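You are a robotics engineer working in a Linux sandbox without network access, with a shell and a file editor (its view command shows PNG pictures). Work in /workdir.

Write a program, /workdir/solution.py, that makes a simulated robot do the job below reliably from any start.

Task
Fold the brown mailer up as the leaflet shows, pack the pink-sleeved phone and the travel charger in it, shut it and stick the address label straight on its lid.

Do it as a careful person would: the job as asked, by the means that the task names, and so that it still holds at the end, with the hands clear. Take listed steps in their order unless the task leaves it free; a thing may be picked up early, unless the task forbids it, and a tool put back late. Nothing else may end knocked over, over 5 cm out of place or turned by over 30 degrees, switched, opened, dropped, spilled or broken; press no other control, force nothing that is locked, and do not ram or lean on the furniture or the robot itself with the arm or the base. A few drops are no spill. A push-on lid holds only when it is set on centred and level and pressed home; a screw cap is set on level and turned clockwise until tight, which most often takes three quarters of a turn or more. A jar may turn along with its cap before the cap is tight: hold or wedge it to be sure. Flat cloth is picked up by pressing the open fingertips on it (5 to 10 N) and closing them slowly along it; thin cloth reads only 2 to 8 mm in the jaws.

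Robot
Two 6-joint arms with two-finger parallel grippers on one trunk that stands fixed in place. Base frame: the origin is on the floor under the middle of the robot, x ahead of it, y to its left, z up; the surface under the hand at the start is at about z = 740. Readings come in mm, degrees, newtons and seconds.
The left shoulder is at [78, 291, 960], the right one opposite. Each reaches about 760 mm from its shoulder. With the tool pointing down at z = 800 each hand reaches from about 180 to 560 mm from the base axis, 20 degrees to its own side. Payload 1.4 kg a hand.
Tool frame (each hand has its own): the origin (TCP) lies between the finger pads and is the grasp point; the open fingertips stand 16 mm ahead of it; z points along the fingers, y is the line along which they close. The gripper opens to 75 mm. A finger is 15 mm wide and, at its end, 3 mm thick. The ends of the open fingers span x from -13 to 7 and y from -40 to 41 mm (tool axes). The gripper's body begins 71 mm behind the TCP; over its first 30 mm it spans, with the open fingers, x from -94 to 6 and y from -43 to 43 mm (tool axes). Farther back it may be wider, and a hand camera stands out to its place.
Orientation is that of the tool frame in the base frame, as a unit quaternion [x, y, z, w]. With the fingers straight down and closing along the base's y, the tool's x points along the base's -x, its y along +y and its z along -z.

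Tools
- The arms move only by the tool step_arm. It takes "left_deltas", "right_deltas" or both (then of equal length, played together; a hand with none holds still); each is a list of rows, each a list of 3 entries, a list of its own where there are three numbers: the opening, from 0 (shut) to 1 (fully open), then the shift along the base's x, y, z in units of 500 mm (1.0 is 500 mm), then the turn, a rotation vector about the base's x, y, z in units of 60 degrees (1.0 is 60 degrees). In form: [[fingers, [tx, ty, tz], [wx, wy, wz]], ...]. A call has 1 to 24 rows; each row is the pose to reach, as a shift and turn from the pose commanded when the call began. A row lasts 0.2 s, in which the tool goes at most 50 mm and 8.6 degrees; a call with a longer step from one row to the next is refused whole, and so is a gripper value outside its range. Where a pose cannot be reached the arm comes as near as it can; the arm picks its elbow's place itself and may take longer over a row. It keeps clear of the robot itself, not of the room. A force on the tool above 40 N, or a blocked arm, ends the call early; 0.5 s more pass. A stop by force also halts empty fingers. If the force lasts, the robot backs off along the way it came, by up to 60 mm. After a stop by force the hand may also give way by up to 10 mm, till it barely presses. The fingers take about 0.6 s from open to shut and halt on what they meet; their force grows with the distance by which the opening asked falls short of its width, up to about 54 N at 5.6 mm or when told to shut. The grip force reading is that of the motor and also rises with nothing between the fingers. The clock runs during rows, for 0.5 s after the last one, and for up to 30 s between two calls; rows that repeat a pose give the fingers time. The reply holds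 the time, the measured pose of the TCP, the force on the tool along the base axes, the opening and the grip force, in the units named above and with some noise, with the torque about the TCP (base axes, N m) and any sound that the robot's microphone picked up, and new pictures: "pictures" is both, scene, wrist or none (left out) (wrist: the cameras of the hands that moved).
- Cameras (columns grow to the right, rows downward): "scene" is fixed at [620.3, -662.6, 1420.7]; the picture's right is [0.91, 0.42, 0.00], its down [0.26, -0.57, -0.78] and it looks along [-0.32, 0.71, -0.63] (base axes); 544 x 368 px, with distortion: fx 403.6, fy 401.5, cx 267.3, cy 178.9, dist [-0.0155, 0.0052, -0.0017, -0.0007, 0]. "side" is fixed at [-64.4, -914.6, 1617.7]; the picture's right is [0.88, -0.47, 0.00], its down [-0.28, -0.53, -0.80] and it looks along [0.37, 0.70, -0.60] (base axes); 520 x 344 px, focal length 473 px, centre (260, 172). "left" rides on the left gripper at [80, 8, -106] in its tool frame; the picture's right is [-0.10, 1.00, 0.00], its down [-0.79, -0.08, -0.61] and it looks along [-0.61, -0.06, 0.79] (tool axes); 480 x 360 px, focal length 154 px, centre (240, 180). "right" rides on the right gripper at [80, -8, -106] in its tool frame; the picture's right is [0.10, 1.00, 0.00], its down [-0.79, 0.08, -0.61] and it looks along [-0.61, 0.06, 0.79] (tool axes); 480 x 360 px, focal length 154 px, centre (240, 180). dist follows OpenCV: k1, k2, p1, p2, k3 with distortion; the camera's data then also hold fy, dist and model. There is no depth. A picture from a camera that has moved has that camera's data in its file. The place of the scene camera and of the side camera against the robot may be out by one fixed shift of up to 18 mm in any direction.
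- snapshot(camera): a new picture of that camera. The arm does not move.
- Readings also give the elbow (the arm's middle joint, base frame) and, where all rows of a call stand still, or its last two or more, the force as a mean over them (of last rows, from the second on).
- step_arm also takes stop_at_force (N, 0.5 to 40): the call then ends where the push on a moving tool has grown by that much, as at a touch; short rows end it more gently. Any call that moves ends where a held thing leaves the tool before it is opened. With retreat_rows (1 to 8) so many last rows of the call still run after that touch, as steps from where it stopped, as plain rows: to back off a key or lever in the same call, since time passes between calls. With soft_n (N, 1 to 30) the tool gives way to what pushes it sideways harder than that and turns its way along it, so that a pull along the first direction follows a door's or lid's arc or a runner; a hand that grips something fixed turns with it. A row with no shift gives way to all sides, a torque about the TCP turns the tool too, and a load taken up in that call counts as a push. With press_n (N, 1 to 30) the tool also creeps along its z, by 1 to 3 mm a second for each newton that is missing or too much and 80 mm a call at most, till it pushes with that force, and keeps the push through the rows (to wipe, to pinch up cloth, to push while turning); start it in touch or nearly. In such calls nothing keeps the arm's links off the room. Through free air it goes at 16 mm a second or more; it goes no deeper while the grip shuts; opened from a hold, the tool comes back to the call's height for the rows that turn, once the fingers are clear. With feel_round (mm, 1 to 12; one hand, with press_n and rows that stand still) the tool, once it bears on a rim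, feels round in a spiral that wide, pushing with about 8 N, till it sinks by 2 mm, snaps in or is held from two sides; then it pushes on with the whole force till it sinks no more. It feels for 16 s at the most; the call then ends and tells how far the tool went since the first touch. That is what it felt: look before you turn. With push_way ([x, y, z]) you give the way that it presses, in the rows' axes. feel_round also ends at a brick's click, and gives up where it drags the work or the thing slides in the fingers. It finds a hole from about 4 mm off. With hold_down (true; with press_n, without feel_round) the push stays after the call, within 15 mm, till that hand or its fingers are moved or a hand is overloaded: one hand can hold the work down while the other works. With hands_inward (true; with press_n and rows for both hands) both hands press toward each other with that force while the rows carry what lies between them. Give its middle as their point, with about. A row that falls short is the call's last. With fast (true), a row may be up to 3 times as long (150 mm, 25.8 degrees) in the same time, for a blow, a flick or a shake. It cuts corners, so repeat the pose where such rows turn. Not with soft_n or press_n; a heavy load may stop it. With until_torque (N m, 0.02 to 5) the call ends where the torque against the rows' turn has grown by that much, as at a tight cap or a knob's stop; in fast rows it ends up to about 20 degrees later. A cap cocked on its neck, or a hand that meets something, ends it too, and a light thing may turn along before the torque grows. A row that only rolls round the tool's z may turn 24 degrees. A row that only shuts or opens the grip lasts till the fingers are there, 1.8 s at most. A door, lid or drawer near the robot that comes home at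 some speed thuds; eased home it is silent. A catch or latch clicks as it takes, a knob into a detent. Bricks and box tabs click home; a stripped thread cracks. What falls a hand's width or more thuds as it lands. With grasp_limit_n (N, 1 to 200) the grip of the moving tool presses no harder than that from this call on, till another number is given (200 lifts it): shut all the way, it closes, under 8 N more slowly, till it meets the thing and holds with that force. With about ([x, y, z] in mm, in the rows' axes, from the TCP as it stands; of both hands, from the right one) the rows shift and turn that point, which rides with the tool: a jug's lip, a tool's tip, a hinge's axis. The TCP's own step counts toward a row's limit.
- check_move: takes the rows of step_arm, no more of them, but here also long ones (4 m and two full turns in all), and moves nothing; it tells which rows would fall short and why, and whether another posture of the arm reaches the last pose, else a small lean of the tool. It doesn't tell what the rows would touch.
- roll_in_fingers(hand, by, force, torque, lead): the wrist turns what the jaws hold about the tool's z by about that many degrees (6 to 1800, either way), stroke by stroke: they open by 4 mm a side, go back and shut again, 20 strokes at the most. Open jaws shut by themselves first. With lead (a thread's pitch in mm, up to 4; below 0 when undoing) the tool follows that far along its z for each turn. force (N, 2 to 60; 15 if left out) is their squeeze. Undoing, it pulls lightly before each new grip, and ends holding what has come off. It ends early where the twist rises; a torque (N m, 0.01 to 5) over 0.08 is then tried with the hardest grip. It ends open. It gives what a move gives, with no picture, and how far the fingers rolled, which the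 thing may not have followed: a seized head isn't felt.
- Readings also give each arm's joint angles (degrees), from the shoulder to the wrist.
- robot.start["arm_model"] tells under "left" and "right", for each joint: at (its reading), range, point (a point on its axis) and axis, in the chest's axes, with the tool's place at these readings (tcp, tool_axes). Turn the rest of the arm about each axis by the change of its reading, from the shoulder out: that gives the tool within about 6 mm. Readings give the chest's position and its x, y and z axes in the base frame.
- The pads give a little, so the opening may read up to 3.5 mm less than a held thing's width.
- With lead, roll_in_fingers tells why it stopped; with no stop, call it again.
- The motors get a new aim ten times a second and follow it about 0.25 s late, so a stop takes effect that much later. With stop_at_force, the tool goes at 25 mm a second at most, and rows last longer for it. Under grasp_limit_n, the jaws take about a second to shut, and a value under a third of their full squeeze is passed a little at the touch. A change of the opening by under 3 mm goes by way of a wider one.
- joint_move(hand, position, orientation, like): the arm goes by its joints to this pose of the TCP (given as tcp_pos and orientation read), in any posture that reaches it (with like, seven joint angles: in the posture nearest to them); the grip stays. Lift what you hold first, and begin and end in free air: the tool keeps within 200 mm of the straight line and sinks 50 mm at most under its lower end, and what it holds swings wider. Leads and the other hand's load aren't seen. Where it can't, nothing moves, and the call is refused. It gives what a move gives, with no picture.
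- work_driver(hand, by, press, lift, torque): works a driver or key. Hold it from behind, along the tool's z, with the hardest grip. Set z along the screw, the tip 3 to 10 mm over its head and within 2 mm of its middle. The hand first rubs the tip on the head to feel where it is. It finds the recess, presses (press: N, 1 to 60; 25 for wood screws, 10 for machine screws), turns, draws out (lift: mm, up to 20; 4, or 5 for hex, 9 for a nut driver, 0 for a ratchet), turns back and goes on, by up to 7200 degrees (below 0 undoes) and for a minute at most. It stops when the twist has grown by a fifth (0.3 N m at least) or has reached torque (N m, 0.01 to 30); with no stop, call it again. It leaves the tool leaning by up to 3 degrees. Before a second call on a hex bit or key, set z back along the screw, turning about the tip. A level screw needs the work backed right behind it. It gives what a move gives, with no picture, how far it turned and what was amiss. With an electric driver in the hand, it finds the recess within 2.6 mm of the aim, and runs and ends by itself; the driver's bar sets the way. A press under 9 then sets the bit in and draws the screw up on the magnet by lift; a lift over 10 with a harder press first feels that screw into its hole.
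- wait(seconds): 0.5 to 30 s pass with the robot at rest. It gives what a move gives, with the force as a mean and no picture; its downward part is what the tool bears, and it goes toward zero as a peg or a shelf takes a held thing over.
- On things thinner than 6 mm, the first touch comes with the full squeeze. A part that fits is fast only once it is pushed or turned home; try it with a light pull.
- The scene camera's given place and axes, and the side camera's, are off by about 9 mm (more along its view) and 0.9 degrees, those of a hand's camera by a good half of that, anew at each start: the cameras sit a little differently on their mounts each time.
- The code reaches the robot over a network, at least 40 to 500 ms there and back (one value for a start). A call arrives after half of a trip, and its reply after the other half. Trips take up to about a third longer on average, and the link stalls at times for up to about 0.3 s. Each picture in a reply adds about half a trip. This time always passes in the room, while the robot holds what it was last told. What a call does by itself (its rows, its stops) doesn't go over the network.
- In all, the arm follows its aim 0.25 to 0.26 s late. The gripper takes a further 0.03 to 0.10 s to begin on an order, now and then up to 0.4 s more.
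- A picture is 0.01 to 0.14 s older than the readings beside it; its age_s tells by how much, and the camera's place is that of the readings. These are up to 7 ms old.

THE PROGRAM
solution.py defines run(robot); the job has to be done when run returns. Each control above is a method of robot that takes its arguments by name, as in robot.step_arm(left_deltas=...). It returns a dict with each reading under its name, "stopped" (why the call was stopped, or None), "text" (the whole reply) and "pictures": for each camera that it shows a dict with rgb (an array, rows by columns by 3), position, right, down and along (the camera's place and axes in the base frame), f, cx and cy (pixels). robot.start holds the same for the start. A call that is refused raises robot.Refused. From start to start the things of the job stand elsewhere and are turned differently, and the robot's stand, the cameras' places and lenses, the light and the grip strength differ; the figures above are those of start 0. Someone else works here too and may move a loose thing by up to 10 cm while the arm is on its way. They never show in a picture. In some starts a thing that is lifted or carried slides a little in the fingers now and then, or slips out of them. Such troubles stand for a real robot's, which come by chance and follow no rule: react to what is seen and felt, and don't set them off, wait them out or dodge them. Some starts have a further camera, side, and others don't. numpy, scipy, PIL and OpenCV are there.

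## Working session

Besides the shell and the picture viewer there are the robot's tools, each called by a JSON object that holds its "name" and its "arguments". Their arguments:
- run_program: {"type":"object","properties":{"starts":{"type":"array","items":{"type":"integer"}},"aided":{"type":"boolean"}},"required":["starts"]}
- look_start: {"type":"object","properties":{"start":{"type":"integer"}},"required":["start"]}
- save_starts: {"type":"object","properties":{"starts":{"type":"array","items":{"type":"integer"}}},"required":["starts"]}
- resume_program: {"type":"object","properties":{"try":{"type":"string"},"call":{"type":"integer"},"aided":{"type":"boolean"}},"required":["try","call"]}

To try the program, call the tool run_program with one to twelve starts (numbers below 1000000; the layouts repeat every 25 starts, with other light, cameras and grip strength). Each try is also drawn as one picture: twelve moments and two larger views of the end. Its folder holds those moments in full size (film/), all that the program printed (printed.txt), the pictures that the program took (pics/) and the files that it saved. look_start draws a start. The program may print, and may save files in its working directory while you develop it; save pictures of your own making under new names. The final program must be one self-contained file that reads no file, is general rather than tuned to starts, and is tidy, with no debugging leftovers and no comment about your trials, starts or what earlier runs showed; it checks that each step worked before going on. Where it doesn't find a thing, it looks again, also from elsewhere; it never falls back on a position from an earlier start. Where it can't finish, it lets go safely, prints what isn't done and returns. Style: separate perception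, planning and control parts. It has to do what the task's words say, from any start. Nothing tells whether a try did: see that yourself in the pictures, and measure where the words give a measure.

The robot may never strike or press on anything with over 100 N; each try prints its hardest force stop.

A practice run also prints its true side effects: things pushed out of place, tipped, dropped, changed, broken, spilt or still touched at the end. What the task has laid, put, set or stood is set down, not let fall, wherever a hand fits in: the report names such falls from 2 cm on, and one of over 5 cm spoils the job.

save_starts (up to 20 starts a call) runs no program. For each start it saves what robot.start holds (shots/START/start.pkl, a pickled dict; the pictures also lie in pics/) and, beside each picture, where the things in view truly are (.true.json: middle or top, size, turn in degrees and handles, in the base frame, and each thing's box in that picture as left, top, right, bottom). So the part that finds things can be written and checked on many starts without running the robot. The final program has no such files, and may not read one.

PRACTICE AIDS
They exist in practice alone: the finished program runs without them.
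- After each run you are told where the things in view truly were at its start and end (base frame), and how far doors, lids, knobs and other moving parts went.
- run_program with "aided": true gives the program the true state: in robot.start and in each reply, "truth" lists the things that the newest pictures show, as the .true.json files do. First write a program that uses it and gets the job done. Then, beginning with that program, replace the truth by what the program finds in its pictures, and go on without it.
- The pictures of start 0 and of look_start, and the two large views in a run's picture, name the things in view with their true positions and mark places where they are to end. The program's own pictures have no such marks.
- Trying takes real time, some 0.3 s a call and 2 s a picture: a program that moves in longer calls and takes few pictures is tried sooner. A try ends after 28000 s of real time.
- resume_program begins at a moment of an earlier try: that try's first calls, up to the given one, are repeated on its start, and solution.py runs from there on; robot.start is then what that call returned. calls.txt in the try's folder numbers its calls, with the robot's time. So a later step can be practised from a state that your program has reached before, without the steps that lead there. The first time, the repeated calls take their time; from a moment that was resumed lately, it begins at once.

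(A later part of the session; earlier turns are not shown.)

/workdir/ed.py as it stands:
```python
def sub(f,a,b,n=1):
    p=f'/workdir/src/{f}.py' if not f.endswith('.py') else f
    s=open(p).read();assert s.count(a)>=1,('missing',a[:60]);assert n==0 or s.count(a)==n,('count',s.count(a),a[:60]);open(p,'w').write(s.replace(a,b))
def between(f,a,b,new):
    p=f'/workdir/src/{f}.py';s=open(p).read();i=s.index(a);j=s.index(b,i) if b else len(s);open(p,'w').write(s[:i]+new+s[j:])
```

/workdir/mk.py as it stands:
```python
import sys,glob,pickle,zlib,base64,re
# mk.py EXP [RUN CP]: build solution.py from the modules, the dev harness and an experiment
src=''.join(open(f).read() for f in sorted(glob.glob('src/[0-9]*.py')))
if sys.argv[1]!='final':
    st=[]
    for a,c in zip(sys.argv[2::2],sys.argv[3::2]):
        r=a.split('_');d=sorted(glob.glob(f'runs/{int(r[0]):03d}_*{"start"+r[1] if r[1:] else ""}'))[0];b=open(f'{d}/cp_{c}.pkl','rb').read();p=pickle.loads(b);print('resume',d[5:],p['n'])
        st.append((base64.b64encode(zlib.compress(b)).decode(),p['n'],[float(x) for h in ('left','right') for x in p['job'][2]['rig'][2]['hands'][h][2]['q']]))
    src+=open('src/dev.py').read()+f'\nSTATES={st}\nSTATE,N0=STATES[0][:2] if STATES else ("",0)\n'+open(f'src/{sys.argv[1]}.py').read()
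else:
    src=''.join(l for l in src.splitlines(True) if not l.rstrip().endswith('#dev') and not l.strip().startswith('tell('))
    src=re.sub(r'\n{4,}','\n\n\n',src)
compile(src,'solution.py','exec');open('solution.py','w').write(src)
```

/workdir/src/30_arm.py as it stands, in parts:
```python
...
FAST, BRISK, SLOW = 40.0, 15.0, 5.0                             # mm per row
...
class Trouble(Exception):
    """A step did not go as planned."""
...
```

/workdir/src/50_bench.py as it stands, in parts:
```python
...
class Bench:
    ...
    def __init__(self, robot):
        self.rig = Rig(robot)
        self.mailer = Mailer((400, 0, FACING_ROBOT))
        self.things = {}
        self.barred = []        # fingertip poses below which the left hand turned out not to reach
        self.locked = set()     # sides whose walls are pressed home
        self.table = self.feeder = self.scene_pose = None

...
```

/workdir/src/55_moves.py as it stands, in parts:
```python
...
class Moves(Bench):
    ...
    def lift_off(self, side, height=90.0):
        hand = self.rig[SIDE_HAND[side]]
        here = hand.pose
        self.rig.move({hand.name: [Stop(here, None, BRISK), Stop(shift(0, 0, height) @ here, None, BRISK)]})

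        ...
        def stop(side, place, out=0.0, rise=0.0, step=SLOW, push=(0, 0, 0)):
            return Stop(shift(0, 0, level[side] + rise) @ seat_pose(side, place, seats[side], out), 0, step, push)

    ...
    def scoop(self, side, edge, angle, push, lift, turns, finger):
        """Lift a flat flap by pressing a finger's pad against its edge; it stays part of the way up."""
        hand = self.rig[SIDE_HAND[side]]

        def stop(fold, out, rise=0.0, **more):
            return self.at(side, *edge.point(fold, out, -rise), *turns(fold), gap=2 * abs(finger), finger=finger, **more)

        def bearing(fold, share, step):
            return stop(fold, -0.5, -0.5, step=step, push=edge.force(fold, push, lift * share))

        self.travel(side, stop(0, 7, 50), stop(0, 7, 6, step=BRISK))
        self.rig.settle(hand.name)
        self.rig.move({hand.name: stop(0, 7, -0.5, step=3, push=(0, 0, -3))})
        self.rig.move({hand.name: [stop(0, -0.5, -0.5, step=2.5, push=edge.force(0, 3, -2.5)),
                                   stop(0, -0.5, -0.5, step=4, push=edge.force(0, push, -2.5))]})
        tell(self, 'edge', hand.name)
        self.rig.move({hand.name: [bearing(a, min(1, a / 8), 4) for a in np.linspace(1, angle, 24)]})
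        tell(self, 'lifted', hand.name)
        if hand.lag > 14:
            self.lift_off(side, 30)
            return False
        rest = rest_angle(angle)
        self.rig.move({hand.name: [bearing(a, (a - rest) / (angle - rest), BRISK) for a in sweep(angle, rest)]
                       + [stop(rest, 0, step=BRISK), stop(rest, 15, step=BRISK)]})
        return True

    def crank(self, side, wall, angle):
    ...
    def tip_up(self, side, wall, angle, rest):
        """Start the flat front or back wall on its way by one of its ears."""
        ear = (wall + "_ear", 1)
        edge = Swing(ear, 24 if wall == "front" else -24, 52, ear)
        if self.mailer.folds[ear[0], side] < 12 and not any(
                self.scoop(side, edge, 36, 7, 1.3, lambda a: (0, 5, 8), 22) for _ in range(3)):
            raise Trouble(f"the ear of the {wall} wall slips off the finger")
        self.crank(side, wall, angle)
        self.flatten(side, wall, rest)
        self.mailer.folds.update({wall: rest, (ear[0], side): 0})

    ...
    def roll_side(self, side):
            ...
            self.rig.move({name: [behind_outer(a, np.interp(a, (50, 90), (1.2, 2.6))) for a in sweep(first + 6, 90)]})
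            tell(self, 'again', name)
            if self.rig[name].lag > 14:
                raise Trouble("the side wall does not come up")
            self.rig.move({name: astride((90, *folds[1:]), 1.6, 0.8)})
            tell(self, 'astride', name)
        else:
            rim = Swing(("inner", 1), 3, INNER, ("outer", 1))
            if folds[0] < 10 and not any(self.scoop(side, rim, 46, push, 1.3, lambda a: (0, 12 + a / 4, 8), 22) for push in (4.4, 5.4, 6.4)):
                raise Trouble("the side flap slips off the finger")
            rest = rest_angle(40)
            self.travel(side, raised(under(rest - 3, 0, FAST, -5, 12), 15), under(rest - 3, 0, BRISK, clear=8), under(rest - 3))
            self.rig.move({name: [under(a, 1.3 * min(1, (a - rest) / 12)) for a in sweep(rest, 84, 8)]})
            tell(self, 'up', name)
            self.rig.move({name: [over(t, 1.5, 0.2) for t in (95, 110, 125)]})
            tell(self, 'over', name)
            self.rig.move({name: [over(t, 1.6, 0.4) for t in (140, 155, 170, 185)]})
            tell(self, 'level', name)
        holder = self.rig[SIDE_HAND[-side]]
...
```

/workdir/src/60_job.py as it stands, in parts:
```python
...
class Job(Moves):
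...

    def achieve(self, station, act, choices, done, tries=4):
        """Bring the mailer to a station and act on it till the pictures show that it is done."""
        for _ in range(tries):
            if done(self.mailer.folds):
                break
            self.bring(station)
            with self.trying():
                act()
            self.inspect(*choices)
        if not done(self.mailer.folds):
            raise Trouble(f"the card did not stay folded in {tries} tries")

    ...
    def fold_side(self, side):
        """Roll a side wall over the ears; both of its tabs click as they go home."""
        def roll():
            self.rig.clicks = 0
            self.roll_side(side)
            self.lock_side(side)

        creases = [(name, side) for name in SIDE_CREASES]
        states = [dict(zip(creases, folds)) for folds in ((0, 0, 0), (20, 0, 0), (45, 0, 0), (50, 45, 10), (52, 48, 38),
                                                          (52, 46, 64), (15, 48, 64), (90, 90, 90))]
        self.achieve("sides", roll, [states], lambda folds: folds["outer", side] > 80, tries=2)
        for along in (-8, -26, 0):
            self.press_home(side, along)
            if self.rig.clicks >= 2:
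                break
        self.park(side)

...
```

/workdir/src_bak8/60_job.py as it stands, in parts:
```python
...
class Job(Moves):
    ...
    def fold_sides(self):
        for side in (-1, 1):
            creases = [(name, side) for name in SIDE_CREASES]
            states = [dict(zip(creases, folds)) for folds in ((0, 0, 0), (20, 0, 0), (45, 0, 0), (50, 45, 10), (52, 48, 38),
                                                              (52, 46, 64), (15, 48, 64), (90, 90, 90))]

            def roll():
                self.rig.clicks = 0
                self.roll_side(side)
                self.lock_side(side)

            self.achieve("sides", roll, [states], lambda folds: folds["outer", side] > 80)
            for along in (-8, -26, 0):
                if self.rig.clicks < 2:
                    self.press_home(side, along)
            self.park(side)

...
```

```bash
cd /workdir && cp -r src src_bak11 && cat > /tmp/e.py <<'E'
from ed import *
sub('55_moves','''        if hand.lag > 14:
            self.lift_off(side, 30)
            return False
''','''        self.slips = self.slips + 1 if hand.lag > 15 else 0
        if self.slips:
            self.lift_off(side, 30)
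            raise Trouble("the finger did not stay on the flap's edge")
''')
sub('55_moves','''stop(rest, 15, step=BRISK)]})
        return True
''','''stop(rest, 15, step=BRISK)]})
''')
sub('55_moves','''        if self.mailer.folds[ear[0], side] < 12 and not any(
                self.scoop(side, edge, 36, 7, 1.3, lambda a: (0, 5, 8), 22) for _ in range(3)):
            raise Trouble(f"the ear of the {wall} wall slips off the finger")
''','''        if self.mailer.folds[ear[0], side] < 12:
            self.scoop(side, edge, 36, 7, 1.3, lambda a: (0, 5, 8), 22)
''')
sub('55_moves','''            if folds[0] < 10 and not any(self.scoop(side, rim, 46, push, 1.3, lambda a: (0, 12 + a / 4, 8), 22) for push in (4.4, 5.4, 6.4)):
                raise Trouble("the side flap slips off the finger")
''','''            if folds[0] < 10:
                self.scoop(side, rim, 46, 4.4 + min(self.slips, 2), 1.3, lambda a: (0, 12 + a / 4, 8), 22)
''')
sub('50_bench','''        self.locked = set() ''','''        self.slips = 0          # how often in a row a finger has come off a flap's edge
        self.locked = set() ''')
sub('60_job','''lambda folds: folds["outer", side] > 80, tries=2)''','''lambda folds: folds["outer", side] > 80)''')
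sub('60_job','''def achieve(self, station, act, choices, done, tries=4):''','''def achieve(self, station, act, choices, done, tries=5):''')
E
python3 /tmp/e.py && python3 mk.py x31 && cat src/10_model.py
```

```text
# ============================================================================ models of the things

CARD = 3.0
HALF_U, HALF_V = 98.2, 56.5
WALL, WALL_TOP, INNER = 58.1, 6.8, 56.5
EAR_U, WING_U = 94.8, 87.0
LID, TUCK = 109.6, 53.0
LID_TOP = 61.5              # height of the shut mailer
LABEL_U = 20.0              # the leaflet shows the label this far right of the lid's middle


class Panel:
    """One panel. In its frame x runs along its crease, y away from it, z out of its inner face."""

    def __init__(self, parent, origin, direction, outline, holes=()):
        self.parent = parent
        self.mount = shift(*origin, 0) @ rz(direction)
        outline = np.array(outline, float)
        if cv2.contourArea(outline.astype(np.float32), True) < 0:
            outline = outline[::-1]
        self.outline = np.c_[outline, np.zeros(len(outline))]
        self.hull = cv2.convexHull(outline.astype(np.float32))[:, 0].astype(float)
        self.holes = [np.c_[h, np.zeros(len(h))] for h in holes]
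        points, normals = [], []
        for ring in [self.outline] + self.holes:
            for a, b in zip(ring, np.roll(ring, -1, axis=0)):
                count = int(np.linalg.norm(b - a) / 5)
                for k in range(count):
                    points.append(a + (b - a) * (k + 1) / (count + 1))
                    normals.append(unit((b[1] - a[1], a[0] - b[0], 0)))
        self.points, self.normals = np.array(points), np.array(normals)

    def covers(self, points):
        edges, rays = np.roll(self.hull, -1, axis=0) - self.hull, points[:, None, :2] - self.hull
        return (edges[:, 0] * rays[..., 1] > edges[:, 1] * rays[..., 0]).all(1)


def mirrored(half):
    return list(half) + [(-x, y) for x, y in half[::-1]]


def build_panels():
    ear = [(3, 0), (4, 49), (7, 52), (39, 52), (54, 28), (56, 0)]
    wing = [(3.5, 0), (8, 12), (17, 24), (31, 36), (50, 48), (86, 48), (103.5, 0)]
    inner = [(55, 0), (51, INNER), (41, INNER), (39, INNER + 2.5), (21, INNER + 2.5), (19, INNER)]
    notch = [(11, WALL), (9.5, WALL - 5.5), (5.5, WALL - 9.5), (0.1, WALL - 11)]
    tuck = [(82, 0), (82, 33), (79.3, 43), (72, 50.3), (62, TUCK)]
    slots = [[(u - 2.3, v - 12), (u - 2.3, v + 12), (u + 2.3, v + 12), (u + 2.3, v - 12)]
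             for u in (-91.4, 91.4) for v in (-30, 30)]
    panels = {
        "base": Panel(None, (0, 0), 0, mirrored([(HALF_U, -HALF_V), (HALF_U, HALF_V)]), slots),
        "front": Panel("base", (0, -HALF_V), 180, mirrored([(EAR_U, 0), (EAR_U, WALL)] + notch)),
        "back": Panel("base", (0, HALF_V), 0, mirrored([(EAR_U, 0), (EAR_U, WALL)])),
        "lid": Panel("back", (0, WALL), 0, mirrored([(WING_U, 0), (WING_U, LID)])),
        "tuck": Panel("lid", (0, LID), 0, mirrored(tuck)),
    }
    for side in (-1, 1):
        def flap(parent, along, reach, outline):
            return Panel(parent, (along * reach, 0), -90 * along, [(-along * x, y) for x, y in outline])
        panels["front_ear", side] = flap("front", -side, EAR_U, ear)
        panels["back_ear", side] = flap("back", side, EAR_U, ear)
        panels["wing", side] = flap("lid", side, WING_U, wing)
        panels["outer", side] = Panel("base", (side * HALF_U, 0), -90 * side, mirrored([(58, 0), (58, WALL)]))
        panels["top", side] = Panel(("outer", side), (0, WALL), 0, mirrored([(55, 0), (55, WALL_TOP)]))
        panels["inner", side] = Panel(("top", side), (0, WALL_TOP), 0, mirrored(inner))
    return panels


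PANELS = build_panels()


class Mailer:
    """Where the mailer lies (x, y, yaw) and how far each crease is folded."""

    def __init__(self, place, folds=None):
        self.place = np.array(place, float)
        self.folds = {name: 0.0 for name in PANELS if name != "base"}
        self.folds.update(folds or {})

    def copy(self, folds=None):
        return Mailer(self.place, {**self.folds, **(folds or {})})

    @property
    def pose(self):
        return on_table(*self.place)

    def frames(self, base=None):
        """Pose of each panel, with the mailer's own frame at `base`."""
        frames = {"base": (self.pose if base is None else base) @ shift(0, 0, CARD / 2)}
        for name, angle in self.folds.items():
            frames[name] = frames[PANELS[name].parent] @ PANELS[name].mount @ rx(angle)
        return frames

    def outlines(self, base=None):
        return [apply(frame, PANELS[name].outline) for name, frame in self.frames(base).items()]


FLAT_BLANK = Mailer((0, 0, 0)).outlines(np.eye(4))

Kind = namedtuple("Kind", "name size foot colour")
PHONE = Kind("phone", (132, 57, 17), 0, "pink")
CHARGER = Kind("charger", (56, 38, 19), 0, "white")
LABEL = Kind("label", (60, 80, 0), 75, "white")
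FEEDER_SIZE, FEEDER_BEHIND = (120, 118, 75), 43.0       # its middle lies this far behind the label's


class Thing:
    """A box-shaped thing that lies level at (x, y, yaw), with its underside `foot` above the table."""

    def __init__(self, kind, place, foot=None):
        self.kind, self.place, self.folds = kind, np.array(place, float), {}
        self.foot = kind.foot if foot is None else foot

    def copy(self):
        return Thing(self.kind, self.place, self.foot)

    @property
    def pose(self):
        return on_table(*self.place) @ shift(0, 0, self.foot)

    def frames(self):
        return {"body": self.pose}

    def outline(self, margin=0.0):
        return apply(self.pose, rectangle(self.kind.size[0] + 2 * margin, self.kind.size[1] + 2 * margin))
```

{"name": "run_program", "arguments": {"starts": [26,27,28,29,30,34,35,36,38,41,46,48], "aided": true}}

```text
start 26: the program ran to its end; ended at 1299 s after 595 calls; force stops 0; side effects: none; picture: runs/089_start26/film.png
truly, at the start (base frame, mm): brown mailer middle [433.0, -201.0, 741.0], turned -59.0 degrees; pink-sleeved phone middle [493.0, 304.0, 748.0], turned 91.0 degrees; brown mailer inside top [436.0, -199.0, 743.0], turned -59.0 degrees; travel charger middle [511.0, 95.0, 749.0], turned 175.0 degrees; address label middle [301.0, -481.0, 815.0], turned -80.0 degrees; brown mailer front wall middle [360.0, -246.0, 741.0], turned to 0.0 degrees (shut 90.0, open 0.0); brown mailer left front ear middle [299.0, -143.0, 741.0], turned to -0.0 degrees (shut 90.0, open 0.0); brown mailer right front ear middle [423.0, -347.0, 741.0], turned to -0.0 degrees (shut 90.0, open 0.0); brown mailer left outer wall middle [366.0, -92.0, 741.0], turned to -0.0 degrees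 (shut 90.0, open 0.0); brown mailer left wall top middle [350.0, -65.0, 741.0], turned to 0.0 degrees (shut 90.0, open 0.0); label feeder middle [343.0, -474.0, 777.0], turned -80.0 degrees; brown mailer right outer wall middle [499.0, -310.0, 741.0], turned to -0.0 degrees (shut 90.0, open 0.0); brown mailer left inner wall middle [333.0, -37.0, 741.0], turned to 0.0 degrees (shut 90.0, open 0.0); brown mailer back wall middle [506.0, -157.0, 741.0], turned to -0.0 degrees (shut 90.0, open 0.0); brown mailer right wall top middle [516.0, -338.0, 741.0], turned to 0.0 degrees (shut 90.0, open 0.0); brown mailer left back ear middle [442.0, -55.0, 741.0], turned to 0.0 degrees (shut 90.0, open 0.0)
truly, at the end (base frame, mm): brown mailer middle [401.0, 21.0, 741.0], turned -63.0 degrees; pink-sleeved phone middle [401.0, 21.0, 751.0], turned 117.0 degrees; brown mailer inside top [405.0, 22.0, 743.0], turned -63.0 degrees; address label middle [414.0, 0.0, 799.0], turned -64.0 degrees; brown mailer left wall top middle [357.0, 105.0, 800.0], turned to 84.5 degrees (shut 90.0, open 0.0); brown mailer left back ear middle [385.0, 119.0, 769.0], turned to 89.5 degrees (shut 90.0, open 0.0); brown mailer left outer wall middle [356.0, 108.0, 771.0], turned to 89.5 degrees (shut 90.0, open 0.0); brown mailer right front ear middle [417.0, -79.0, 770.0], turned to 89.5 degrees (shut 90.0, open 0.0); brown mailer right wall top middle [445.0, -64.0, 800.0], turned to 84.3 degrees (shut 90.0, open 0.0); brown mailer left lid wing middle [361.0, 98.0, 776.0], turned to 90.3 degrees (shut 90.0, open 0.0); brown mailer left inner wall middle [359.0, 102.0, 772.0], turned to 94.7 degrees (shut 90.0, open 0.0); brown mailer left front ear middle [329.0, 90.0, 770.0], turned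 to 89.5 degrees (shut 90.0, open 0.0); brown mailer right outer wall middle [447.0, -67.0, 771.0], turned to 89.5 degrees (shut 90.0, open 0.0); brown mailer right lid wing middle [441.0, -56.0, 776.0], turned to 91.4 degrees (shut 90.0, open 0.0); brown mailer right inner wall middle [443.0, -61.0, 772.0], turned to 95.0 degrees (shut 90.0, open 0.0); brown mailer front wall middle [351.0, -6.0, 770.0], turned to 89.0 degrees (shut 90.0, open 0.0)
truly, parts that move: brown mailer front wall turns from 90 (shut) to 0 (open) degrees: 0 at the start, 0 to 155.5 on the way, 89 at the end; brown mailer left front ear turns from 90 (shut) to 0 (open) degrees: -0 at the start, -59.8 to 172 on the way, 89.5 at the end; brown mailer right front ear turns from 90 (shut) to 0 (open) degrees: -0 at the start, -59.8 to 172 on the way, 89.5 at the end; brown mailer left outer wall turns from 90 (shut) to 0 (open) degrees: -0 at the start, -0.2 to 90.4 on the way, 89.5 at the end; brown mailer left wall top turns from 90 (shut) to 0 (open) degrees: 0 at the start, 0 to 98.5 on the way, 84.5 at the end; brown mailer right outer wall turns from 90 (shut) to 0 (open) degrees: -0 at the start, -3.4 to 90.4 on the way, 89.5 at the end; brown mailer left inner wall turns from 90 (shut) to 0 (open) degrees: 0 at the start, -0.2 to 110.7 on the way, 94.7 at the end; brown mailer back wall turns from 90 (shut) to 0 (open) degrees: -0 at the start, -0 to 149.8 on the way, 91.3 at the end
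trying again: the finger did not stay on the flap's edge
trying again: the finger did not stay on the flap's edge
trying again: the finger did not stay on the flap's edge
calls 595 real 1779

start 27: the program ran to its end; ended at 1312 s after 509 calls; force stops 0; side effects: none; picture: runs/089_start27/film.png
truly, at the start (base frame, mm): brown mailer middle [395.0, -31.0, 741.0], turned -90.0 degrees; pink-sleeved phone middle [289.0, 353.0, 748.0], turned 93.0 degrees; brown mailer inside top [399.0, -31.0, 743.0], turned -90.0 degrees; travel charger middle [466.0, 368.0, 749.0], turned -29.0 degrees; address label middle [326.0, -352.0, 815.0], turned -87.0 degrees; brown mailer left front ear middle [311.0, 88.0, 741.0], turned to -0.0 degrees (shut 90.0, open 0.0); brown mailer left inner wall middle [395.0, 161.0, 741.0], turned to 0.0 degrees (shut 90.0, open 0.0); brown mailer left wall top middle [395.0, 129.0, 741.0], turned to 0.0 degrees (shut 90.0, open 0.0); brown mailer left outer wall middle [395.0, 96.0, 741.0], turned to -0.0 degrees (shut 90.0, open 0.0); brown mailer front wall middle [310.0, -31.0, 741.0], turned to 0.0 degrees (shut 90.0, open 0.0); brown mailer right front ear middle [311.0, -151.0, 741.0], turned to -0.0 degrees (shut 90.0, open 0.0); brown mailer right outer wall middle [396.0, -159.0, 741.0], turned to -0.0 degrees (shut 90.0, open 0.0); brown mailer left back ear middle [479.0, 89.0, 741.0], turned to 0.0 degrees (shut 90.0, open 0.0); brown mailer right wall top middle [396.0, -191.0, 741.0], turned to 0.0 degrees (shut 90.0, open 0.0); brown mailer right inner wall middle [396.0, -223.0, 741.0], turned to 0.0 degrees (shut 90.0, open 0.0); brown mailer back wall middle [481.0, -31.0, 741.0], turned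 to -0.0 degrees (shut 90.0, open 0.0)
truly, at the end (base frame, mm): brown mailer middle [403.0, 29.0, 741.0], turned -88.0 degrees; pink-sleeved phone middle [404.0, 25.0, 751.0], turned 92.0 degrees; brown mailer inside top [407.0, 29.0, 743.0], turned -88.0 degrees; travel charger middle [407.0, 24.0, 769.0], turned -87.0 degrees; address label middle [401.0, 8.0, 799.0], turned -89.0 degrees; brown mailer left wall top middle [399.0, 124.0, 800.0], turned to 85.1 degrees (shut 90.0, open 0.0); brown mailer right wall top middle [406.0, -67.0, 800.0], turned to 84.3 degrees (shut 90.0, open 0.0); brown mailer right front ear middle [374.0, -68.0, 770.0], turned to 89.5 degrees (shut 90.0, open 0.0); brown mailer left outer wall middle [399.0, 127.0, 771.0], turned to 89.5 degrees (shut 90.0, open 0.0); brown mailer left front ear middle [367.0, 122.0, 770.0], turned to 89.5 degrees (shut 90.0, open 0.0); brown mailer right outer wall middle [406.0, -70.0, 771.0], turned to 89.5 degrees (shut 90.0, open 0.0); brown mailer left inner wall middle [399.0, 120.0, 772.0], turned to 94.2 degrees (shut 90.0, open 0.0); brown mailer left lid wing middle [400.0, 115.0, 776.0], turned to 91.6 degrees (shut 90.0, open 0.0); brown mailer right inner wall middle [406.0, -63.0, 772.0], turned to 95.0 degrees (shut 90.0, open 0.0); brown mailer right lid wing middle [406.0, -58.0, 776.0], turned to 92.3 degrees (shut 90.0, open 0.0); brown mailer left back ear middle [430.0, 125.0, 769.0], turned to 89.5 degrees (shut 90.0, open 0.0)
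truly, parts that move: brown mailer left front ear turns from 90 (shut) to 0 (open) degrees: -0 at the start, -71.1 to 172 on the way, 89.5 at the end; brown mailer left inner wall turns from 90 (shut) to 0 (open) degrees: 0 at the start, 0 to 108.8 on the way, 94.2 at the end; brown mailer left wall top turns from 90 (shut) to 0 (open) degrees: 0 at the start, 0 to 98.7 on the way, 85.1 at the end; brown mailer left outer wall turns from 90 (shut) to 0 (open) degrees: -0 at the start, -0.2 to 90.5 on the way, 89.5 at the end; brown mailer front wall turns from 90 (shut) to 0 (open) degrees: 0 at the start, 0 to 159 on the way, 88.4 at the end; brown mailer right front ear turns from 90 (shut) to 0 (open) degrees: -0 at the start, -71.1 to 172 on the way, 89.5 at the end; brown mailer right outer wall turns from 90 (shut) to 0 (open) degrees: -0 at the start, -3.3 to 90.5 on the way, 89.5 at the end; brown mailer left back ear turns from 90 (shut) to 0 (open) degrees: 0 at the start, -36.6 to 172 on the way, 89.5 at the end
calls 509 real 1812

start 28: the program ran to its end; ended at 1161 s after 504 calls; force stops 0; side effects: none; picture: runs/089_start28/film.png
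truly, at the start (base frame, mm): brown mailer middle [405.0, 33.0, 741.0], turned -97.0 degrees; pink-sleeved phone middle [470.0, 474.0, 748.0], turned -42.0 degrees; brown mailer inside top [409.0, 33.0, 743.0], turned -97.0 degrees; travel charger middle [377.0, 301.0, 749.0], turned -147.0 degrees; address label middle [386.0, -332.0, 815.0], turned -116.0 degrees; label feeder middle [424.0, -351.0, 777.0], turned -116.0 degrees; brown mailer left front ear middle [336.0, 162.0, 741.0], turned to -0.0 degrees (shut 90.0, open 0.0); brown mailer left wall top middle [424.0, 192.0, 741.0], turned to 0.0 degrees (shut 90.0, open 0.0); brown mailer left inner wall middle [428.0, 224.0, 741.0], turned to 0.0 degrees (shut 90.0, open 0.0); brown mailer left outer wall middle [420.0, 160.0, 741.0], turned to -0.0 degrees (shut 90.0, open 0.0); brown mailer front wall middle [320.0, 44.0, 741.0], turned to 0.0 degrees (shut 90.0, open 0.0); brown mailer left back ear middle [503.0, 142.0, 741.0], turned to 0.0 degrees (shut 90.0, open 0.0); brown mailer back wall middle [490.0, 23.0, 741.0], turned to -0.0 degrees (shut 90.0, open 0.0); brown mailer right inner wall middle [382.0, -157.0, 741.0], turned to 0.0 degrees (shut 90.0, open 0.0); brown mailer left lid wing middle [587.0, 120.0, 741.0], turned to 0.0 degrees (shut 90.0, open 0.0); brown mailer right wall top middle [386.0, -125.0, 741.0], turned to 0.0 degrees (shut 90.0, open 0.0)
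truly, at the end (base frame, mm): brown mailer middle [413.0, 12.0, 741.0], turned -88.0 degrees; pink-sleeved phone middle [403.0, 26.0, 751.0], turned -85.0 degrees; brown mailer inside top [417.0, 12.0, 743.0], turned -88.0 degrees; travel charger middle [410.0, 17.0, 769.0], turned 93.0 degrees; address label middle [416.0, -9.0, 799.0], turned -87.0 degrees; brown mailer left wall top middle [409.0, 107.0, 800.0], turned to 85.0 degrees (shut 90.0, open 0.0); brown mailer right wall top middle [417.0, -83.0, 800.0], turned to 84.4 degrees (shut 90.0, open 0.0); brown mailer right front ear middle [385.0, -85.0, 770.0], turned to 89.5 degrees (shut 90.0, open 0.0); brown mailer left outer wall middle [409.0, 110.0, 771.0], turned to 89.5 degrees (shut 90.0, open 0.0); brown mailer right outer wall middle [417.0, -87.0, 771.0], turned to 89.5 degrees (shut 90.0, open 0.0); brown mailer left front ear middle [377.0, 105.0, 770.0], turned to 89.5 degrees (shut 90.0, open 0.0); brown mailer left inner wall middle [410.0, 103.0, 772.0], turned to 94.2 degrees (shut 90.0, open 0.0); brown mailer right inner wall middle [417.0, -80.0, 772.0], turned to 94.8 degrees (shut 90.0, open 0.0); brown mailer left lid wing middle [410.0, 98.0, 776.0], turned to 91.4 degrees (shut 90.0, open 0.0); brown mailer right lid wing middle [417.0, -75.0, 776.0], turned to 91.5 degrees (shut 90.0, open 0.0); brown mailer left back ear middle [440.0, 108.0, 769.0], turned to 89.5 degrees (shut 90.0, open 0.0)
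truly, parts that move: brown mailer left front ear turns from 90 (shut) to 0 (open) degrees: -0 at the start, -65.5 to 172 on the way, 89.5 at the end; brown mailer left wall top turns from 90 (shut) to 0 (open) degrees: 0 at the start, 0 to 98.8 on the way, 85 at the end; brown mailer left inner wall turns from 90 (shut) to 0 (open) degrees: 0 at the start, 0 to 110.4 on the way, 94.2 at the end; brown mailer left outer wall turns from 90 (shut) to 0 (open) degrees: -0 at the start, -0.2 to 90.4 on the way, 89.5 at the end; brown mailer front wall turns from 90 (shut) to 0 (open) degrees: 0 at the start, 0 to 157.5 on the way, 88.6 at the end; brown mailer left back ear turns from 90 (shut) to 0 (open) degrees: 0 at the start, -40 to 172 on the way, 89.5 at the end; brown mailer back wall turns from 90 (shut) to 0 (open) degrees: -0 at the start, -0 to 152.2 on the way, 91.3 at the end; brown mailer right inner wall turns from 90 (shut) to 0 (open) degrees: 0 at the start, 0 to 110.8 on the way, 94.8 at the end
calls 504 real 1662

start 29: the program ran to its end; ended at 1230 s after 537 calls; force stops 0; side effects: none; picture: runs/089_start29/film.png
truly, at the start (base frame, mm): brown mailer middle [514.0, 86.0, 741.0], turned 160.0 degrees; pink-sleeved phone middle [442.0, 330.0, 748.0], turned -39.0 degrees; brown mailer inside top [513.0, 82.0, 743.0], turned 160.0 degrees; travel charger middle [559.0, 335.0, 749.0], turned -98.0 degrees; address label middle [412.0, -398.0, 815.0], turned -125.0 degrees; brown mailer right lid wing middle [354.0, -37.0, 741.0], turned to 0.0 degrees (shut 90.0, open 0.0); brown mailer tuck flap middle [429.0, -149.0, 741.0], turned to -0.0 degrees (shut 90.0, open 0.0); brown mailer lid middle [456.0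, -74.0, 741.0], turned to -0.0 degrees (shut 90.0, open 0.0); brown mailer right back ear middle [373.0, 48.0, 741.0], turned to 0.0 degrees (shut 90.0, open 0.0); brown mailer right inner wall middle [334.0, 151.0, 741.0], turned to -0.0 degrees (shut 90.0, open 0.0); brown mailer back wall middle [485.0, 5.0, 741.0], turned to -0.0 degrees (shut 90.0, open 0.0); brown mailer right wall top middle [364.0, 140.0, 741.0], turned to -0.0 degrees (shut 90.0, open 0.0); brown mailer right front ear middle [430.0, 206.0, 741.0], turned to -0.0 degrees (shut 90.0, open 0.0); brown mailer right outer wall middle [394.0, 129.0, 741.0], turned to -0.0 degrees (shut 90.0, open 0.0); brown mailer left lid wing middle [558.0, -111.0, 741.0], turned to 0.0 degrees (shut 90.0, open 0.0); brown mailer left back ear middle [598.0, -34.0, 741.0], turned to 0.0 degrees (shut 90.0, open 0.0)
truly, at the end (base frame, mm): brown mailer middle [398.0, 26.0, 741.0], turned -87.0 degrees; pink-sleeved phone middle [392.0, 30.0, 751.0], turned -88.0 degrees; brown mailer inside top [402.0, 26.0, 743.0], turned -87.0 degrees; travel charger middle [399.0, 21.0, 769.0], turned -87.0 degrees; address label middle [398.0, 9.0, 799.0], turned -86.0 degrees; brown mailer left wall top middle [392.0, 121.0, 800.0], turned to 84.3 degrees (shut 90.0, open 0.0); brown mailer right wall top middle [403.0, -69.0, 800.0], turned to 83.4 degrees (shut 90.0, open 0.0); brown mailer left outer wall middle [392.0, 125.0, 771.0], turned to 89.5 degrees (shut 90.0, open 0.0); brown mailer left front ear middle [360.0, 119.0, 770.0], turned to 89.5 degrees (shut 90.0, open 0.0); brown mailer right front ear middle [370.0, -70.0, 770.0], turned to 89.5 degrees (shut 90.0, open 0.0); brown mailer left inner wall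 middle [393.0, 117.0, 772.0], turned to 95.0 degrees (shut 90.0, open 0.0); brown mailer left lid wing middle [393.0, 112.0, 776.0], turned to 91.8 degrees (shut 90.0, open 0.0); brown mailer right outer wall middle [403.0, -72.0, 771.0], turned to 89.6 degrees (shut 90.0, open 0.0); brown mailer right inner wall middle [402.0, -65.0, 772.0], turned to 95.8 degrees (shut 90.0, open 0.0); brown mailer right lid wing middle [402.0, -60.0, 776.0], turned to 91.9 degrees (shut 90.0, open 0.0); brown mailer left back ear middle [423.0, 123.0, 769.0], turned to 89.5 degrees (shut 90.0, open 0.0)
truly, parts that move: brown mailer right lid wing turns from 90 (shut) to 0 (open) degrees: 0 at the start, -8.3 to 172 on the way, 91.9 at the end; brown mailer tuck flap turns from 90 (shut) to 0 (open) degrees: -0 at the start, -0.9 to 116 on the way, 88.5 at the end; brown mailer lid turns from 90 (shut) to 0 (open) degrees: -0 at the start, -3.3 to 93.1 on the way, 91.1 at the end; brown mailer right back ear turns from 90 (shut) to 0 (open) degrees: 0 at the start, -37.9 to 172 on the way, 89.5 at the end; brown mailer right inner wall turns from 90 (shut) to 0 (open) degrees: -0 at the start, -0 to 111.1 on the way, 95.8 at the end; brown mailer back wall turns from 90 (shut) to 0 (open) degrees: -0 at the start, -0 to 151.3 on the way, 91.3 at the end; brown mailer right wall top turns from 90 (shut) to 0 (open) degrees: -0 at the start, -0 to 97.4 on the way, 83.4 at the end; brown mailer right front ear turns from 90 (shut) to 0 (open) degrees: -0 at the start, -69.6 to 172 on the way, 89.5 at the end
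calls 537 real 1715

start 30: the program ran to its end; ended at 1319 s after 534 calls; force stops 0; side effects: none; picture: runs/089_start30/film.png
truly, at the start (base frame, mm): brown mailer middle [425.0, 85.0, 741.0], turned -90.0 degrees; pink-sleeved phone middle [377.0, 398.0, 748.0], turned -102.0 degrees; brown mailer inside top [429.0, 85.0, 743.0], turned -90.0 degrees; travel charger middle [531.0, 326.0, 749.0], turned -129.0 degrees; address label middle [438.0, -289.0, 815.0], turned -64.0 degrees; brown mailer right front ear middle [340.0, -34.0, 741.0], turned to -0.0 degrees (shut 90.0, open 0.0); brown mailer right wall top middle [424.0, -75.0, 741.0], turned to 0.0 degrees (shut 90.0, open 0.0); brown mailer right outer wall middle [424.0, -42.0, 741.0], turned to -0.0 degrees (shut 90.0, open 0.0); brown mailer right inner wall middle [424.0, -107.0, 741.0], turned to 0.0 degrees (shut 90.0, open 0.0); brown mailer front wall middle [339.0, 85.0, 741.0], turned to -0.0 degrees (shut 90.0, open 0.0); brown mailer right back ear middle [508.0, -35.0, 741.0], turned to 0.0 degrees (shut 90.0, open 0.0); label feeder middle [476.0, -270.0, 777.0], turned -64.0 degrees; brown mailer left front ear middle [341.0, 205.0, 741.0], turned to -0.0 degrees (shut 90.0, open 0.0); brown mailer back wall middle [510.0, 85.0, 741.0], turned to -0.0 degrees (shut 90.0, open 0.0); brown mailer left outer wall middle [425.0, 213.0, 741.0], turned to -0.0 degrees (shut 90.0, open 0.0); brown mailer right lid wing middle [595.0, -24.0, 741.0], turned to 0.0 degrees (shut 90.0, open 0.0)
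truly, at the end (base frame, mm): brown mailer middle [420.0, 22.0, 741.0], turned -64.0 degrees; pink-sleeved phone middle [416.0, 22.0, 751.0], turned 115.0 degrees; brown mailer inside top [424.0, 24.0, 743.0], turned -64.0 degrees; travel charger middle [417.0, 25.0, 769.0], turned 115.0 degrees; address label middle [430.0, 5.0, 799.0], turned -65.0 degrees; brown mailer left wall top middle [379.0, 108.0, 800.0], turned to 84.2 degrees (shut 90.0, open 0.0); brown mailer left back ear middle [407.0, 121.0, 769.0], turned to 89.5 degrees (shut 90.0, open 0.0); label feeder middle [476.0, -270.0, 777.0], turned -64.0 degrees; brown mailer right front ear middle [432.0, -77.0, 770.0], turned to 89.5 degrees (shut 90.0, open 0.0); brown mailer right wall top middle [461.0, -64.0, 800.0], turned to 84.5 degrees (shut 90.0, open 0.0); brown mailer left outer wall middle [377.0, 111.0, 771.0], turned to 89.5 degrees (shut 90.0, open 0.0); brown mailer left inner wall middle [381.0, 105.0, 772.0], turned to 95.1 degrees (shut 90.0, open 0.0); brown mailer left lid wing middle [383.0, 100.0, 776.0], turned to 91.8 degrees (shut 90.0, open 0.0); brown mailer left front ear middle [350.0, 94.0, 770.0], turned to 89.5 degrees (shut 90.0, open 0.0); brown mailer right outer wall middle [463.0, -67.0, 771.0], turned to 89.5 degrees (shut 90.0, open 0.0); brown mailer right lid wing middle [458.0, -56.0, 776.0], turned to 91.5 degrees (shut 90.0, open 0.0)
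truly, parts that move: brown mailer right front ear turns from 90 (shut) to 0 (open) degrees: -0 at the start, -74.4 to 172 on the way, 89.5 at the end; brown mailer right wall top turns from 90 (shut) to 0 (open) degrees: 0 at the start, 0 to 98.9 on the way, 84.5 at the end; brown mailer right outer wall turns from 90 (shut) to 0 (open) degrees: -0 at the start, -4.4 to 90.4 on the way, 89.5 at the end; brown mailer right inner wall turns from 90 (shut) to 0 (open) degrees: 0 at the start, 0 to 110.4 on the way, 94.7 at the end; brown mailer front wall turns from 90 (shut) to 0 (open) degrees: -0 at the start, -0.1 to 160 on the way, 89 at the end; brown mailer right back ear turns from 90 (shut) to 0 (open) degrees: 0 at the start, -34.8 to 172 on the way, 89.5 at the end; brown mailer left front ear turns from 90 (shut) to 0 (open) degrees: -0 at the start, -74.4 to 172 on the way, 89.5 at the end; brown mailer back wall turns from 90 (shut) to 0 (open) degrees: -0 at the start, -0 to 150.4 on the way, 91.3 at the end
calls 534 real 1792

start 34: the program ran to its end; ended at 1327 s after 564 calls; force stops 0; side effects: none; picture: runs/089_start34/film.png
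truly, at the start (base frame, mm): brown mailer middle [350.0, 92.0, 741.0], turned -68.0 degrees; pink-sleeved phone middle [472.0, 357.0, 748.0], turned 17.0 degrees; brown mailer inside top [354.0, 94.0, 743.0], turned -68.0 degrees; travel charger middle [337.0, 366.0, 749.0], turned 69.0 degrees; address label middle [356.0, -334.0, 815.0], turned -77.0 degrees; brown mailer right front ear middle [317.0, -50.0, 741.0], turned to -0.0 degrees (shut 90.0, open 0.0); brown mailer front wall middle [271.0, 60.0, 741.0], turned to 0.0 degrees (shut 90.0, open 0.0); brown mailer right outer wall middle [398.0, -26.0, 741.0], turned to -0.0 degrees (shut 90.0, open 0.0); brown mailer right wall top middle [410.0, -56.0, 741.0], turned to 0.0 degrees (shut 90.0, open 0.0); brown mailer right inner wall middle [422.0, -85.0, 741.0], turned to 0.0 degrees (shut 90.0, open 0.0); brown mailer left inner wall middle [277.0, 270.0, 741.0], turned to 0.0 degrees (shut 90.0, open 0.0); brown mailer left wall top middle [289.0, 240.0, 741.0], turned to 0.0 degrees (shut 90.0, open 0.0); brown mailer left outer wall middle [302.0, 210.0, 741.0], turned to -0.0 degrees (shut 90.0, open 0.0); brown mailer left back ear middle [382.0, 235.0, 741.0], turned to 0.0 degrees (shut 90.0, open 0.0); brown mailer right back ear middle [473.0, 13.0, 741.0], turned to 0.0 degrees (shut 90.0, open 0.0); brown mailer left front ear middle [227.0, 171.0, 741.0], turned to -0.0 degrees (shut 90.0, open 0.0)
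truly, at the end (base frame, mm): brown mailer middle [403.0, 29.0, 741.0], turned -86.0 degrees; pink-sleeved phone middle [399.0, 29.0, 751.0], turned 94.0 degrees; brown mailer inside top [407.0, 29.0, 743.0], turned -86.0 degrees; travel charger middle [400.0, 33.0, 769.0], turned -86.0 degrees; address label middle [414.0, 6.0, 799.0], turned -88.0 degrees; brown mailer right wall top middle [409.0, -66.0, 800.0], turned to 85.2 degrees (shut 90.0, open 0.0); brown mailer left wall top middle [397.0, 124.0, 800.0], turned to 83.6 degrees (shut 90.0, open 0.0); brown mailer right front ear middle [377.0, -68.0, 770.0], turned to 89.5 degrees (shut 90.0, open 0.0); brown mailer right outer wall middle [409.0, -70.0, 771.0], turned to 89.5 degrees (shut 90.0, open 0.0); brown mailer left outer wall middle [397.0, 127.0, 771.0], turned to 89.6 degrees (shut 90.0, open 0.0); brown mailer left front ear middle [365.0, 122.0, 770.0], turned to 89.5 degrees (shut 90.0, open 0.0); brown mailer right inner wall middle [409.0, -62.0, 772.0], turned to 94.0 degrees (shut 90.0, open 0.0); brown mailer right lid wing middle [409.0, -57.0, 776.0], turned to 93.2 degrees (shut 90.0, open 0.0); brown mailer left inner wall middle [397.0, 120.0, 772.0], turned to 95.7 degrees (shut 90.0, open 0.0); brown mailer left lid wing middle [398.0, 115.0, 776.0], turned to 90.9 degrees (shut 90.0, open 0.0); label feeder middle [398.0, -325.0, 777.0], turned -77.0 degrees
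truly, parts that move: brown mailer right front ear turns from 90 (shut) to 0 (open) degrees: -0 at the start, -61 to 172 on the way, 89.5 at the end; brown mailer front wall turns from 90 (shut) to 0 (open) degrees: 0 at the start, 0 to 155.8 on the way, 88.7 at the end; brown mailer right outer wall turns from 90 (shut) to 0 (open) degrees: -0 at the start, -4.3 to 90.4 on the way, 89.5 at the end; brown mailer right wall top turns from 90 (shut) to 0 (open) degrees: 0 at the start, 0 to 98.8 on the way, 85.2 at the end; brown mailer right inner wall turns from 90 (shut) to 0 (open) degrees: 0 at the start, 0 to 110 on the way, 94 at the end; brown mailer left inner wall turns from 90 (shut) to 0 (open) degrees: 0 at the start, 0 to 112.1 on the way, 95.7 at the end; brown mailer left wall top turns from 90 (shut) to 0 (open) degrees: 0 at the start, 0 to 98.3 on the way, 83.6 at the end; brown mailer left outer wall turns from 90 (shut) to 0 (open) degrees: -0 at the start, -0.2 to 90.4 on the way, 89.6 at the end
trying again: the finger did not stay on the flap's edge
calls 564 real 1828

start 35: the program ran to its end; ended at 1510 s after 569 calls; force stops 0; side effects: none; picture: runs/089_start35/film.png
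truly, at the start (base frame, mm): brown mailer middle [480.0, -20.0, 741.0], turned -150.0 degrees; pink-sleeved phone middle [393.0, 413.0, 748.0], turned -150.0 degrees; brown mailer inside top [482.0, -23.0, 743.0], turned -150.0 degrees; travel charger middle [509.0, 222.0, 749.0], turned -32.0 degrees; address label middle [356.0, -456.0, 815.0], turned -62.0 degrees; brown mailer right inner wall middle [315.0, -117.0, 741.0], turned to 0.0 degrees (shut 90.0, open 0.0); brown mailer right wall top middle [343.0, -101.0, 741.0], turned to 0.0 degrees (shut 90.0, open 0.0); brown mailer right outer wall middle [370.0, -84.0, 741.0], turned to -0.0 degrees (shut 90.0, open 0.0); brown mailer right front ear middle [334.0, -8.0, 741.0], turned to -0.0 degrees (shut 90.0, open 0.0); brown mailer right back ear middle [420.0, -153.0, 741.0], turned to 0.0 degrees (shut 90.0, open 0.0); brown mailer right lid wing middle [473.0, -222.0, 741.0], turned to 0.0 degrees (shut 90.0, open 0.0); brown mailer front wall middle [437.0, 54.0, 741.0], turned to 0.0 degrees (shut 90.0, open 0.0); brown mailer back wall middle [524.0, -94.0, 741.0], turned to -0.0 degrees (shut 90.0, open 0.0); brown mailer lid middle [566.0, -166.0, 741.0], turned to -0.0 degrees (shut 90.0, open 0.0); brown mailer left front ear middle [541.0, 113.0, 741.0], turned to -0.0 degrees (shut 90.0, open 0.0); label feeder middle [393.0, -436.0, 777.0], turned -62.0 degrees
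truly, at the end (base frame, mm): brown mailer middle [411.0, 19.0, 741.0], turned -64.0 degrees; pink-sleeved phone middle [407.0, 20.0, 751.0], turned 115.0 degrees; brown mailer inside top [415.0, 21.0, 743.0], turned -64.0 degrees; travel charger middle [407.0, 19.0, 769.0], turned -65.0 degrees; address label middle [421.0, 3.0, 799.0], turned -65.0 degrees; brown mailer left wall top middle [370.0, 105.0, 800.0], turned to 83.8 degrees (shut 90.0, open 0.0); brown mailer left back ear middle [398.0, 118.0, 769.0], turned to 89.5 degrees (shut 90.0, open 0.0); brown mailer right front ear middle [423.0, -81.0, 770.0], turned to 89.5 degrees (shut 90.0, open 0.0); brown mailer left outer wall middle [369.0, 108.0, 771.0], turned to 89.5 degrees (shut 90.0, open 0.0); brown mailer right wall top middle [452.0, -67.0, 800.0], turned to 84.3 degrees (shut 90.0, open 0.0); brown mailer left inner wall middle [372.0, 101.0, 772.0], turned to 95.5 degrees (shut 90.0, open 0.0); brown mailer left lid wing middle [374.0, 97.0, 776.0], turned to 92.6 degrees (shut 90.0, open 0.0); brown mailer left front ear middle [341.0, 91.0, 770.0], turned to 89.5 degrees (shut 90.0, open 0.0); brown mailer right outer wall middle [454.0, -70.0, 771.0], turned to 89.5 degrees (shut 90.0, open 0.0); brown mailer right lid wing middle [448.0, -58.0, 776.0], turned to 93.8 degrees (shut 90.0, open 0.0); brown mailer right inner wall middle [451.0, -64.0, 772.0], turned to 95.0 degrees (shut 90.0, open 0.0)
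truly, parts that move: brown mailer right inner wall turns from 90 (shut) to 0 (open) degrees: 0 at the start, 0 to 111.8 on the way, 95 at the end; brown mailer right wall top turns from 90 (shut) to 0 (open) degrees: 0 at the start, 0 to 97.9 on the way, 84.3 at the end; brown mailer right outer wall turns from 90 (shut) to 0 (open) degrees: -0 at the start, -3.5 to 90.5 on the way, 89.5 at the end; brown mailer right front ear turns from 90 (shut) to 0 (open) degrees: -0 at the start, -70.2 to 172 on the way, 89.5 at the end; brown mailer right back ear turns from 90 (shut) to 0 (open) degrees: 0 at the start, -44 to 172 on the way, 89.5 at the end; brown mailer right lid wing turns from 90 (shut) to 0 (open) degrees: 0 at the start, -2.1 to 172 on the way, 93.8 at the end; brown mailer front wall turns from 90 (shut) to 0 (open) degrees: 0 at the start, -0.1 to 158.7 on the way, 89 at the end; brown mailer back wall turns from 90 (shut) to 0 (open) degrees: -0 at the start, -0 to 152.8 on the way, 91.3 at the end
calls 569 real 1979

start 36: the program ran to its end; ended at 1275 s after 539 calls; force stops 0; side effects: post box on the floor; picture: runs/089_start36/film.png
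truly, at the start (base frame, mm): brown mailer middle [477.0, 48.0, 741.0], turned -54.0 degrees; pink-sleeved phone middle [430.0, 484.0, 748.0], turned -128.0 degrees; brown mailer inside top [481.0, 50.0, 743.0], turned -54.0 degrees; travel charger middle [437.0, 301.0, 749.0], turned 4.0 degrees; address label middle [438.0, -191.0, 815.0], turned -117.0 degrees; brown mailer left inner wall middle [364.0, 202.0, 741.0], turned to 0.0 degrees (shut 90.0, open 0.0); brown mailer left wall top middle [383.0, 176.0, 741.0], turned to 0.0 degrees (shut 90.0, open 0.0); label feeder middle [476.0, -210.0, 777.0], turned -117.0 degrees; brown mailer left outer wall middle [402.0, 150.0, 741.0], turned to -0.0 degrees (shut 90.0, open 0.0); brown mailer left front ear middle [339.0, 94.0, 741.0], turned to -0.0 degrees (shut 90.0, open 0.0); brown mailer left back ear middle [474.0, 194.0, 741.0], turned to 0.0 degrees (shut 90.0, open 0.0); brown mailer left lid wing middle [550.0, 236.0, 741.0], turned to 0.0 degrees (shut 90.0, open 0.0); brown mailer front wall middle [409.0, -3.0, 741.0], turned to 0.0 degrees (shut 90.0, open 0.0); brown mailer back wall middle [546.0, 98.0, 741.0], turned to -0.0 degrees (shut 90.0, open 0.0); brown mailer right front ear middle [481.0, -99.0, 741.0], turned to -0.0 degrees (shut 90.0, open 0.0); brown mailer lid middle [614.0, 148.0, 741.0], turned to -0.0 degrees (shut 90.0, open 0.0)
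truly, at the end (base frame, mm): brown mailer middle [287.0, -194.0, 58.0], turned -128.0 degrees; pink-sleeved phone middle [395.0, 23.0, 749.0], turned 115.0 degrees; brown mailer inside top [288.0, -195.0, 54.0], turned -128.0 degrees; travel charger middle [479.0, 459.0, 749.0], turned 45.0 degrees; address label middle [438.0, -191.0, 815.0], turned -117.0 degrees; label feeder middle [476.0, -210.0, 777.0], turned -117.0 degrees; pink polishing cloth middle [690.0, -344.0, 758.0]
truly, parts that move: brown mailer left inner wall turns from 90 (shut) to 0 (open) degrees: 0 at the start, -0.1 to 112.3 on the way, 94.5 at the end; brown mailer left wall top turns from 90 (shut) to 0 (open) degrees: 0 at the start, 0 to 98.5 on the way, 84.7 at the end; brown mailer left outer wall turns from 90 (shut) to 0 (open) degrees: -0 at the start, -0.2 to 90.5 on the way, 89.5 at the end; brown mailer left front ear turns from 90 (shut) to 0 (open) degrees: -0 at the start, -74.3 to 172 on the way, 89.5 at the end; brown mailer left back ear turns from 90 (shut) to 0 (open) degrees: 0 at the start, -39.2 to 172 on the way, 89.5 at the end; brown mailer left lid wing turns from 90 (shut) to 0 (open) degrees: 0 at the start, -1.5 to 1.4 on the way, 1.1 at the end; brown mailer front wall turns from 90 (shut) to 0 (open) degrees: 0 at the start, -0.1 to 160 on the way, 89.7 at the end; brown mailer back wall turns from 90 (shut) to 0 (open) degrees: -0 at the start, -0 to 151.8 on the way, 91.3 at the end
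could not pack the phone and the charger: the mailer is nowhere to be seen
trying again: the right hand cannot reach [902. -50. 833.]
could not pack the phone and the charger: the mailer is nowhere to be seen
Traceback run:2446 experiment:2454 steps:2434 AssertionError()
calls 539 real 1721

start 38: the program ran to its end; ended at 1284 s after 497 calls; force stops 0; side effects: none; picture: runs/089_start38/film.png
truly, at the start (base frame, mm): brown mailer middle [458.0, -6.0, 741.0], turned -34.0 degrees; pink-sleeved phone middle [290.0, 374.0, 748.0], turned -107.0 degrees; brown mailer inside top [460.0, -2.0, 743.0], turned -34.0 degrees; travel charger middle [458.0, 419.0, 749.0], turned 136.0 degrees; address label middle [387.0, -311.0, 815.0], turned -65.0 degrees; brown mailer left front ear middle [311.0, -9.0, 741.0], turned to -0.0 degrees (shut 90.0, open 0.0); brown mailer front wall middle [410.0, -76.0, 741.0], turned to 0.0 degrees (shut 90.0, open 0.0); brown mailer left back ear middle [405.0, 131.0, 741.0], turned to 0.0 degrees (shut 90.0, open 0.0); brown mailer left inner wall middle [299.0, 101.0, 741.0], turned to 0.0 degrees (shut 90.0, open 0.0); brown mailer left wall top middle [325.0, 84.0, 741.0], turned to 0.0 degrees (shut 90.0, open 0.0); brown mailer left lid wing middle [463.0, 196.0, 741.0], turned to 0.0 degrees (shut 90.0, open 0.0); brown mailer left outer wall middle [352.0, 66.0, 741.0], turned to -0.0 degrees (shut 90.0, open 0.0); brown mailer right front ear middle [510.0, -142.0, 741.0], turned to -0.0 degrees (shut 90.0, open 0.0); label feeder middle [425.0, -293.0, 777.0], turned -65.0 degrees; brown mailer back wall middle [506.0, 66.0, 741.0], turned to -0.0 degrees (shut 90.0, open 0.0); brown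 mailer lid middle [552.0, 135.0, 741.0], turned to -0.0 degrees (shut 90.0, open 0.0)
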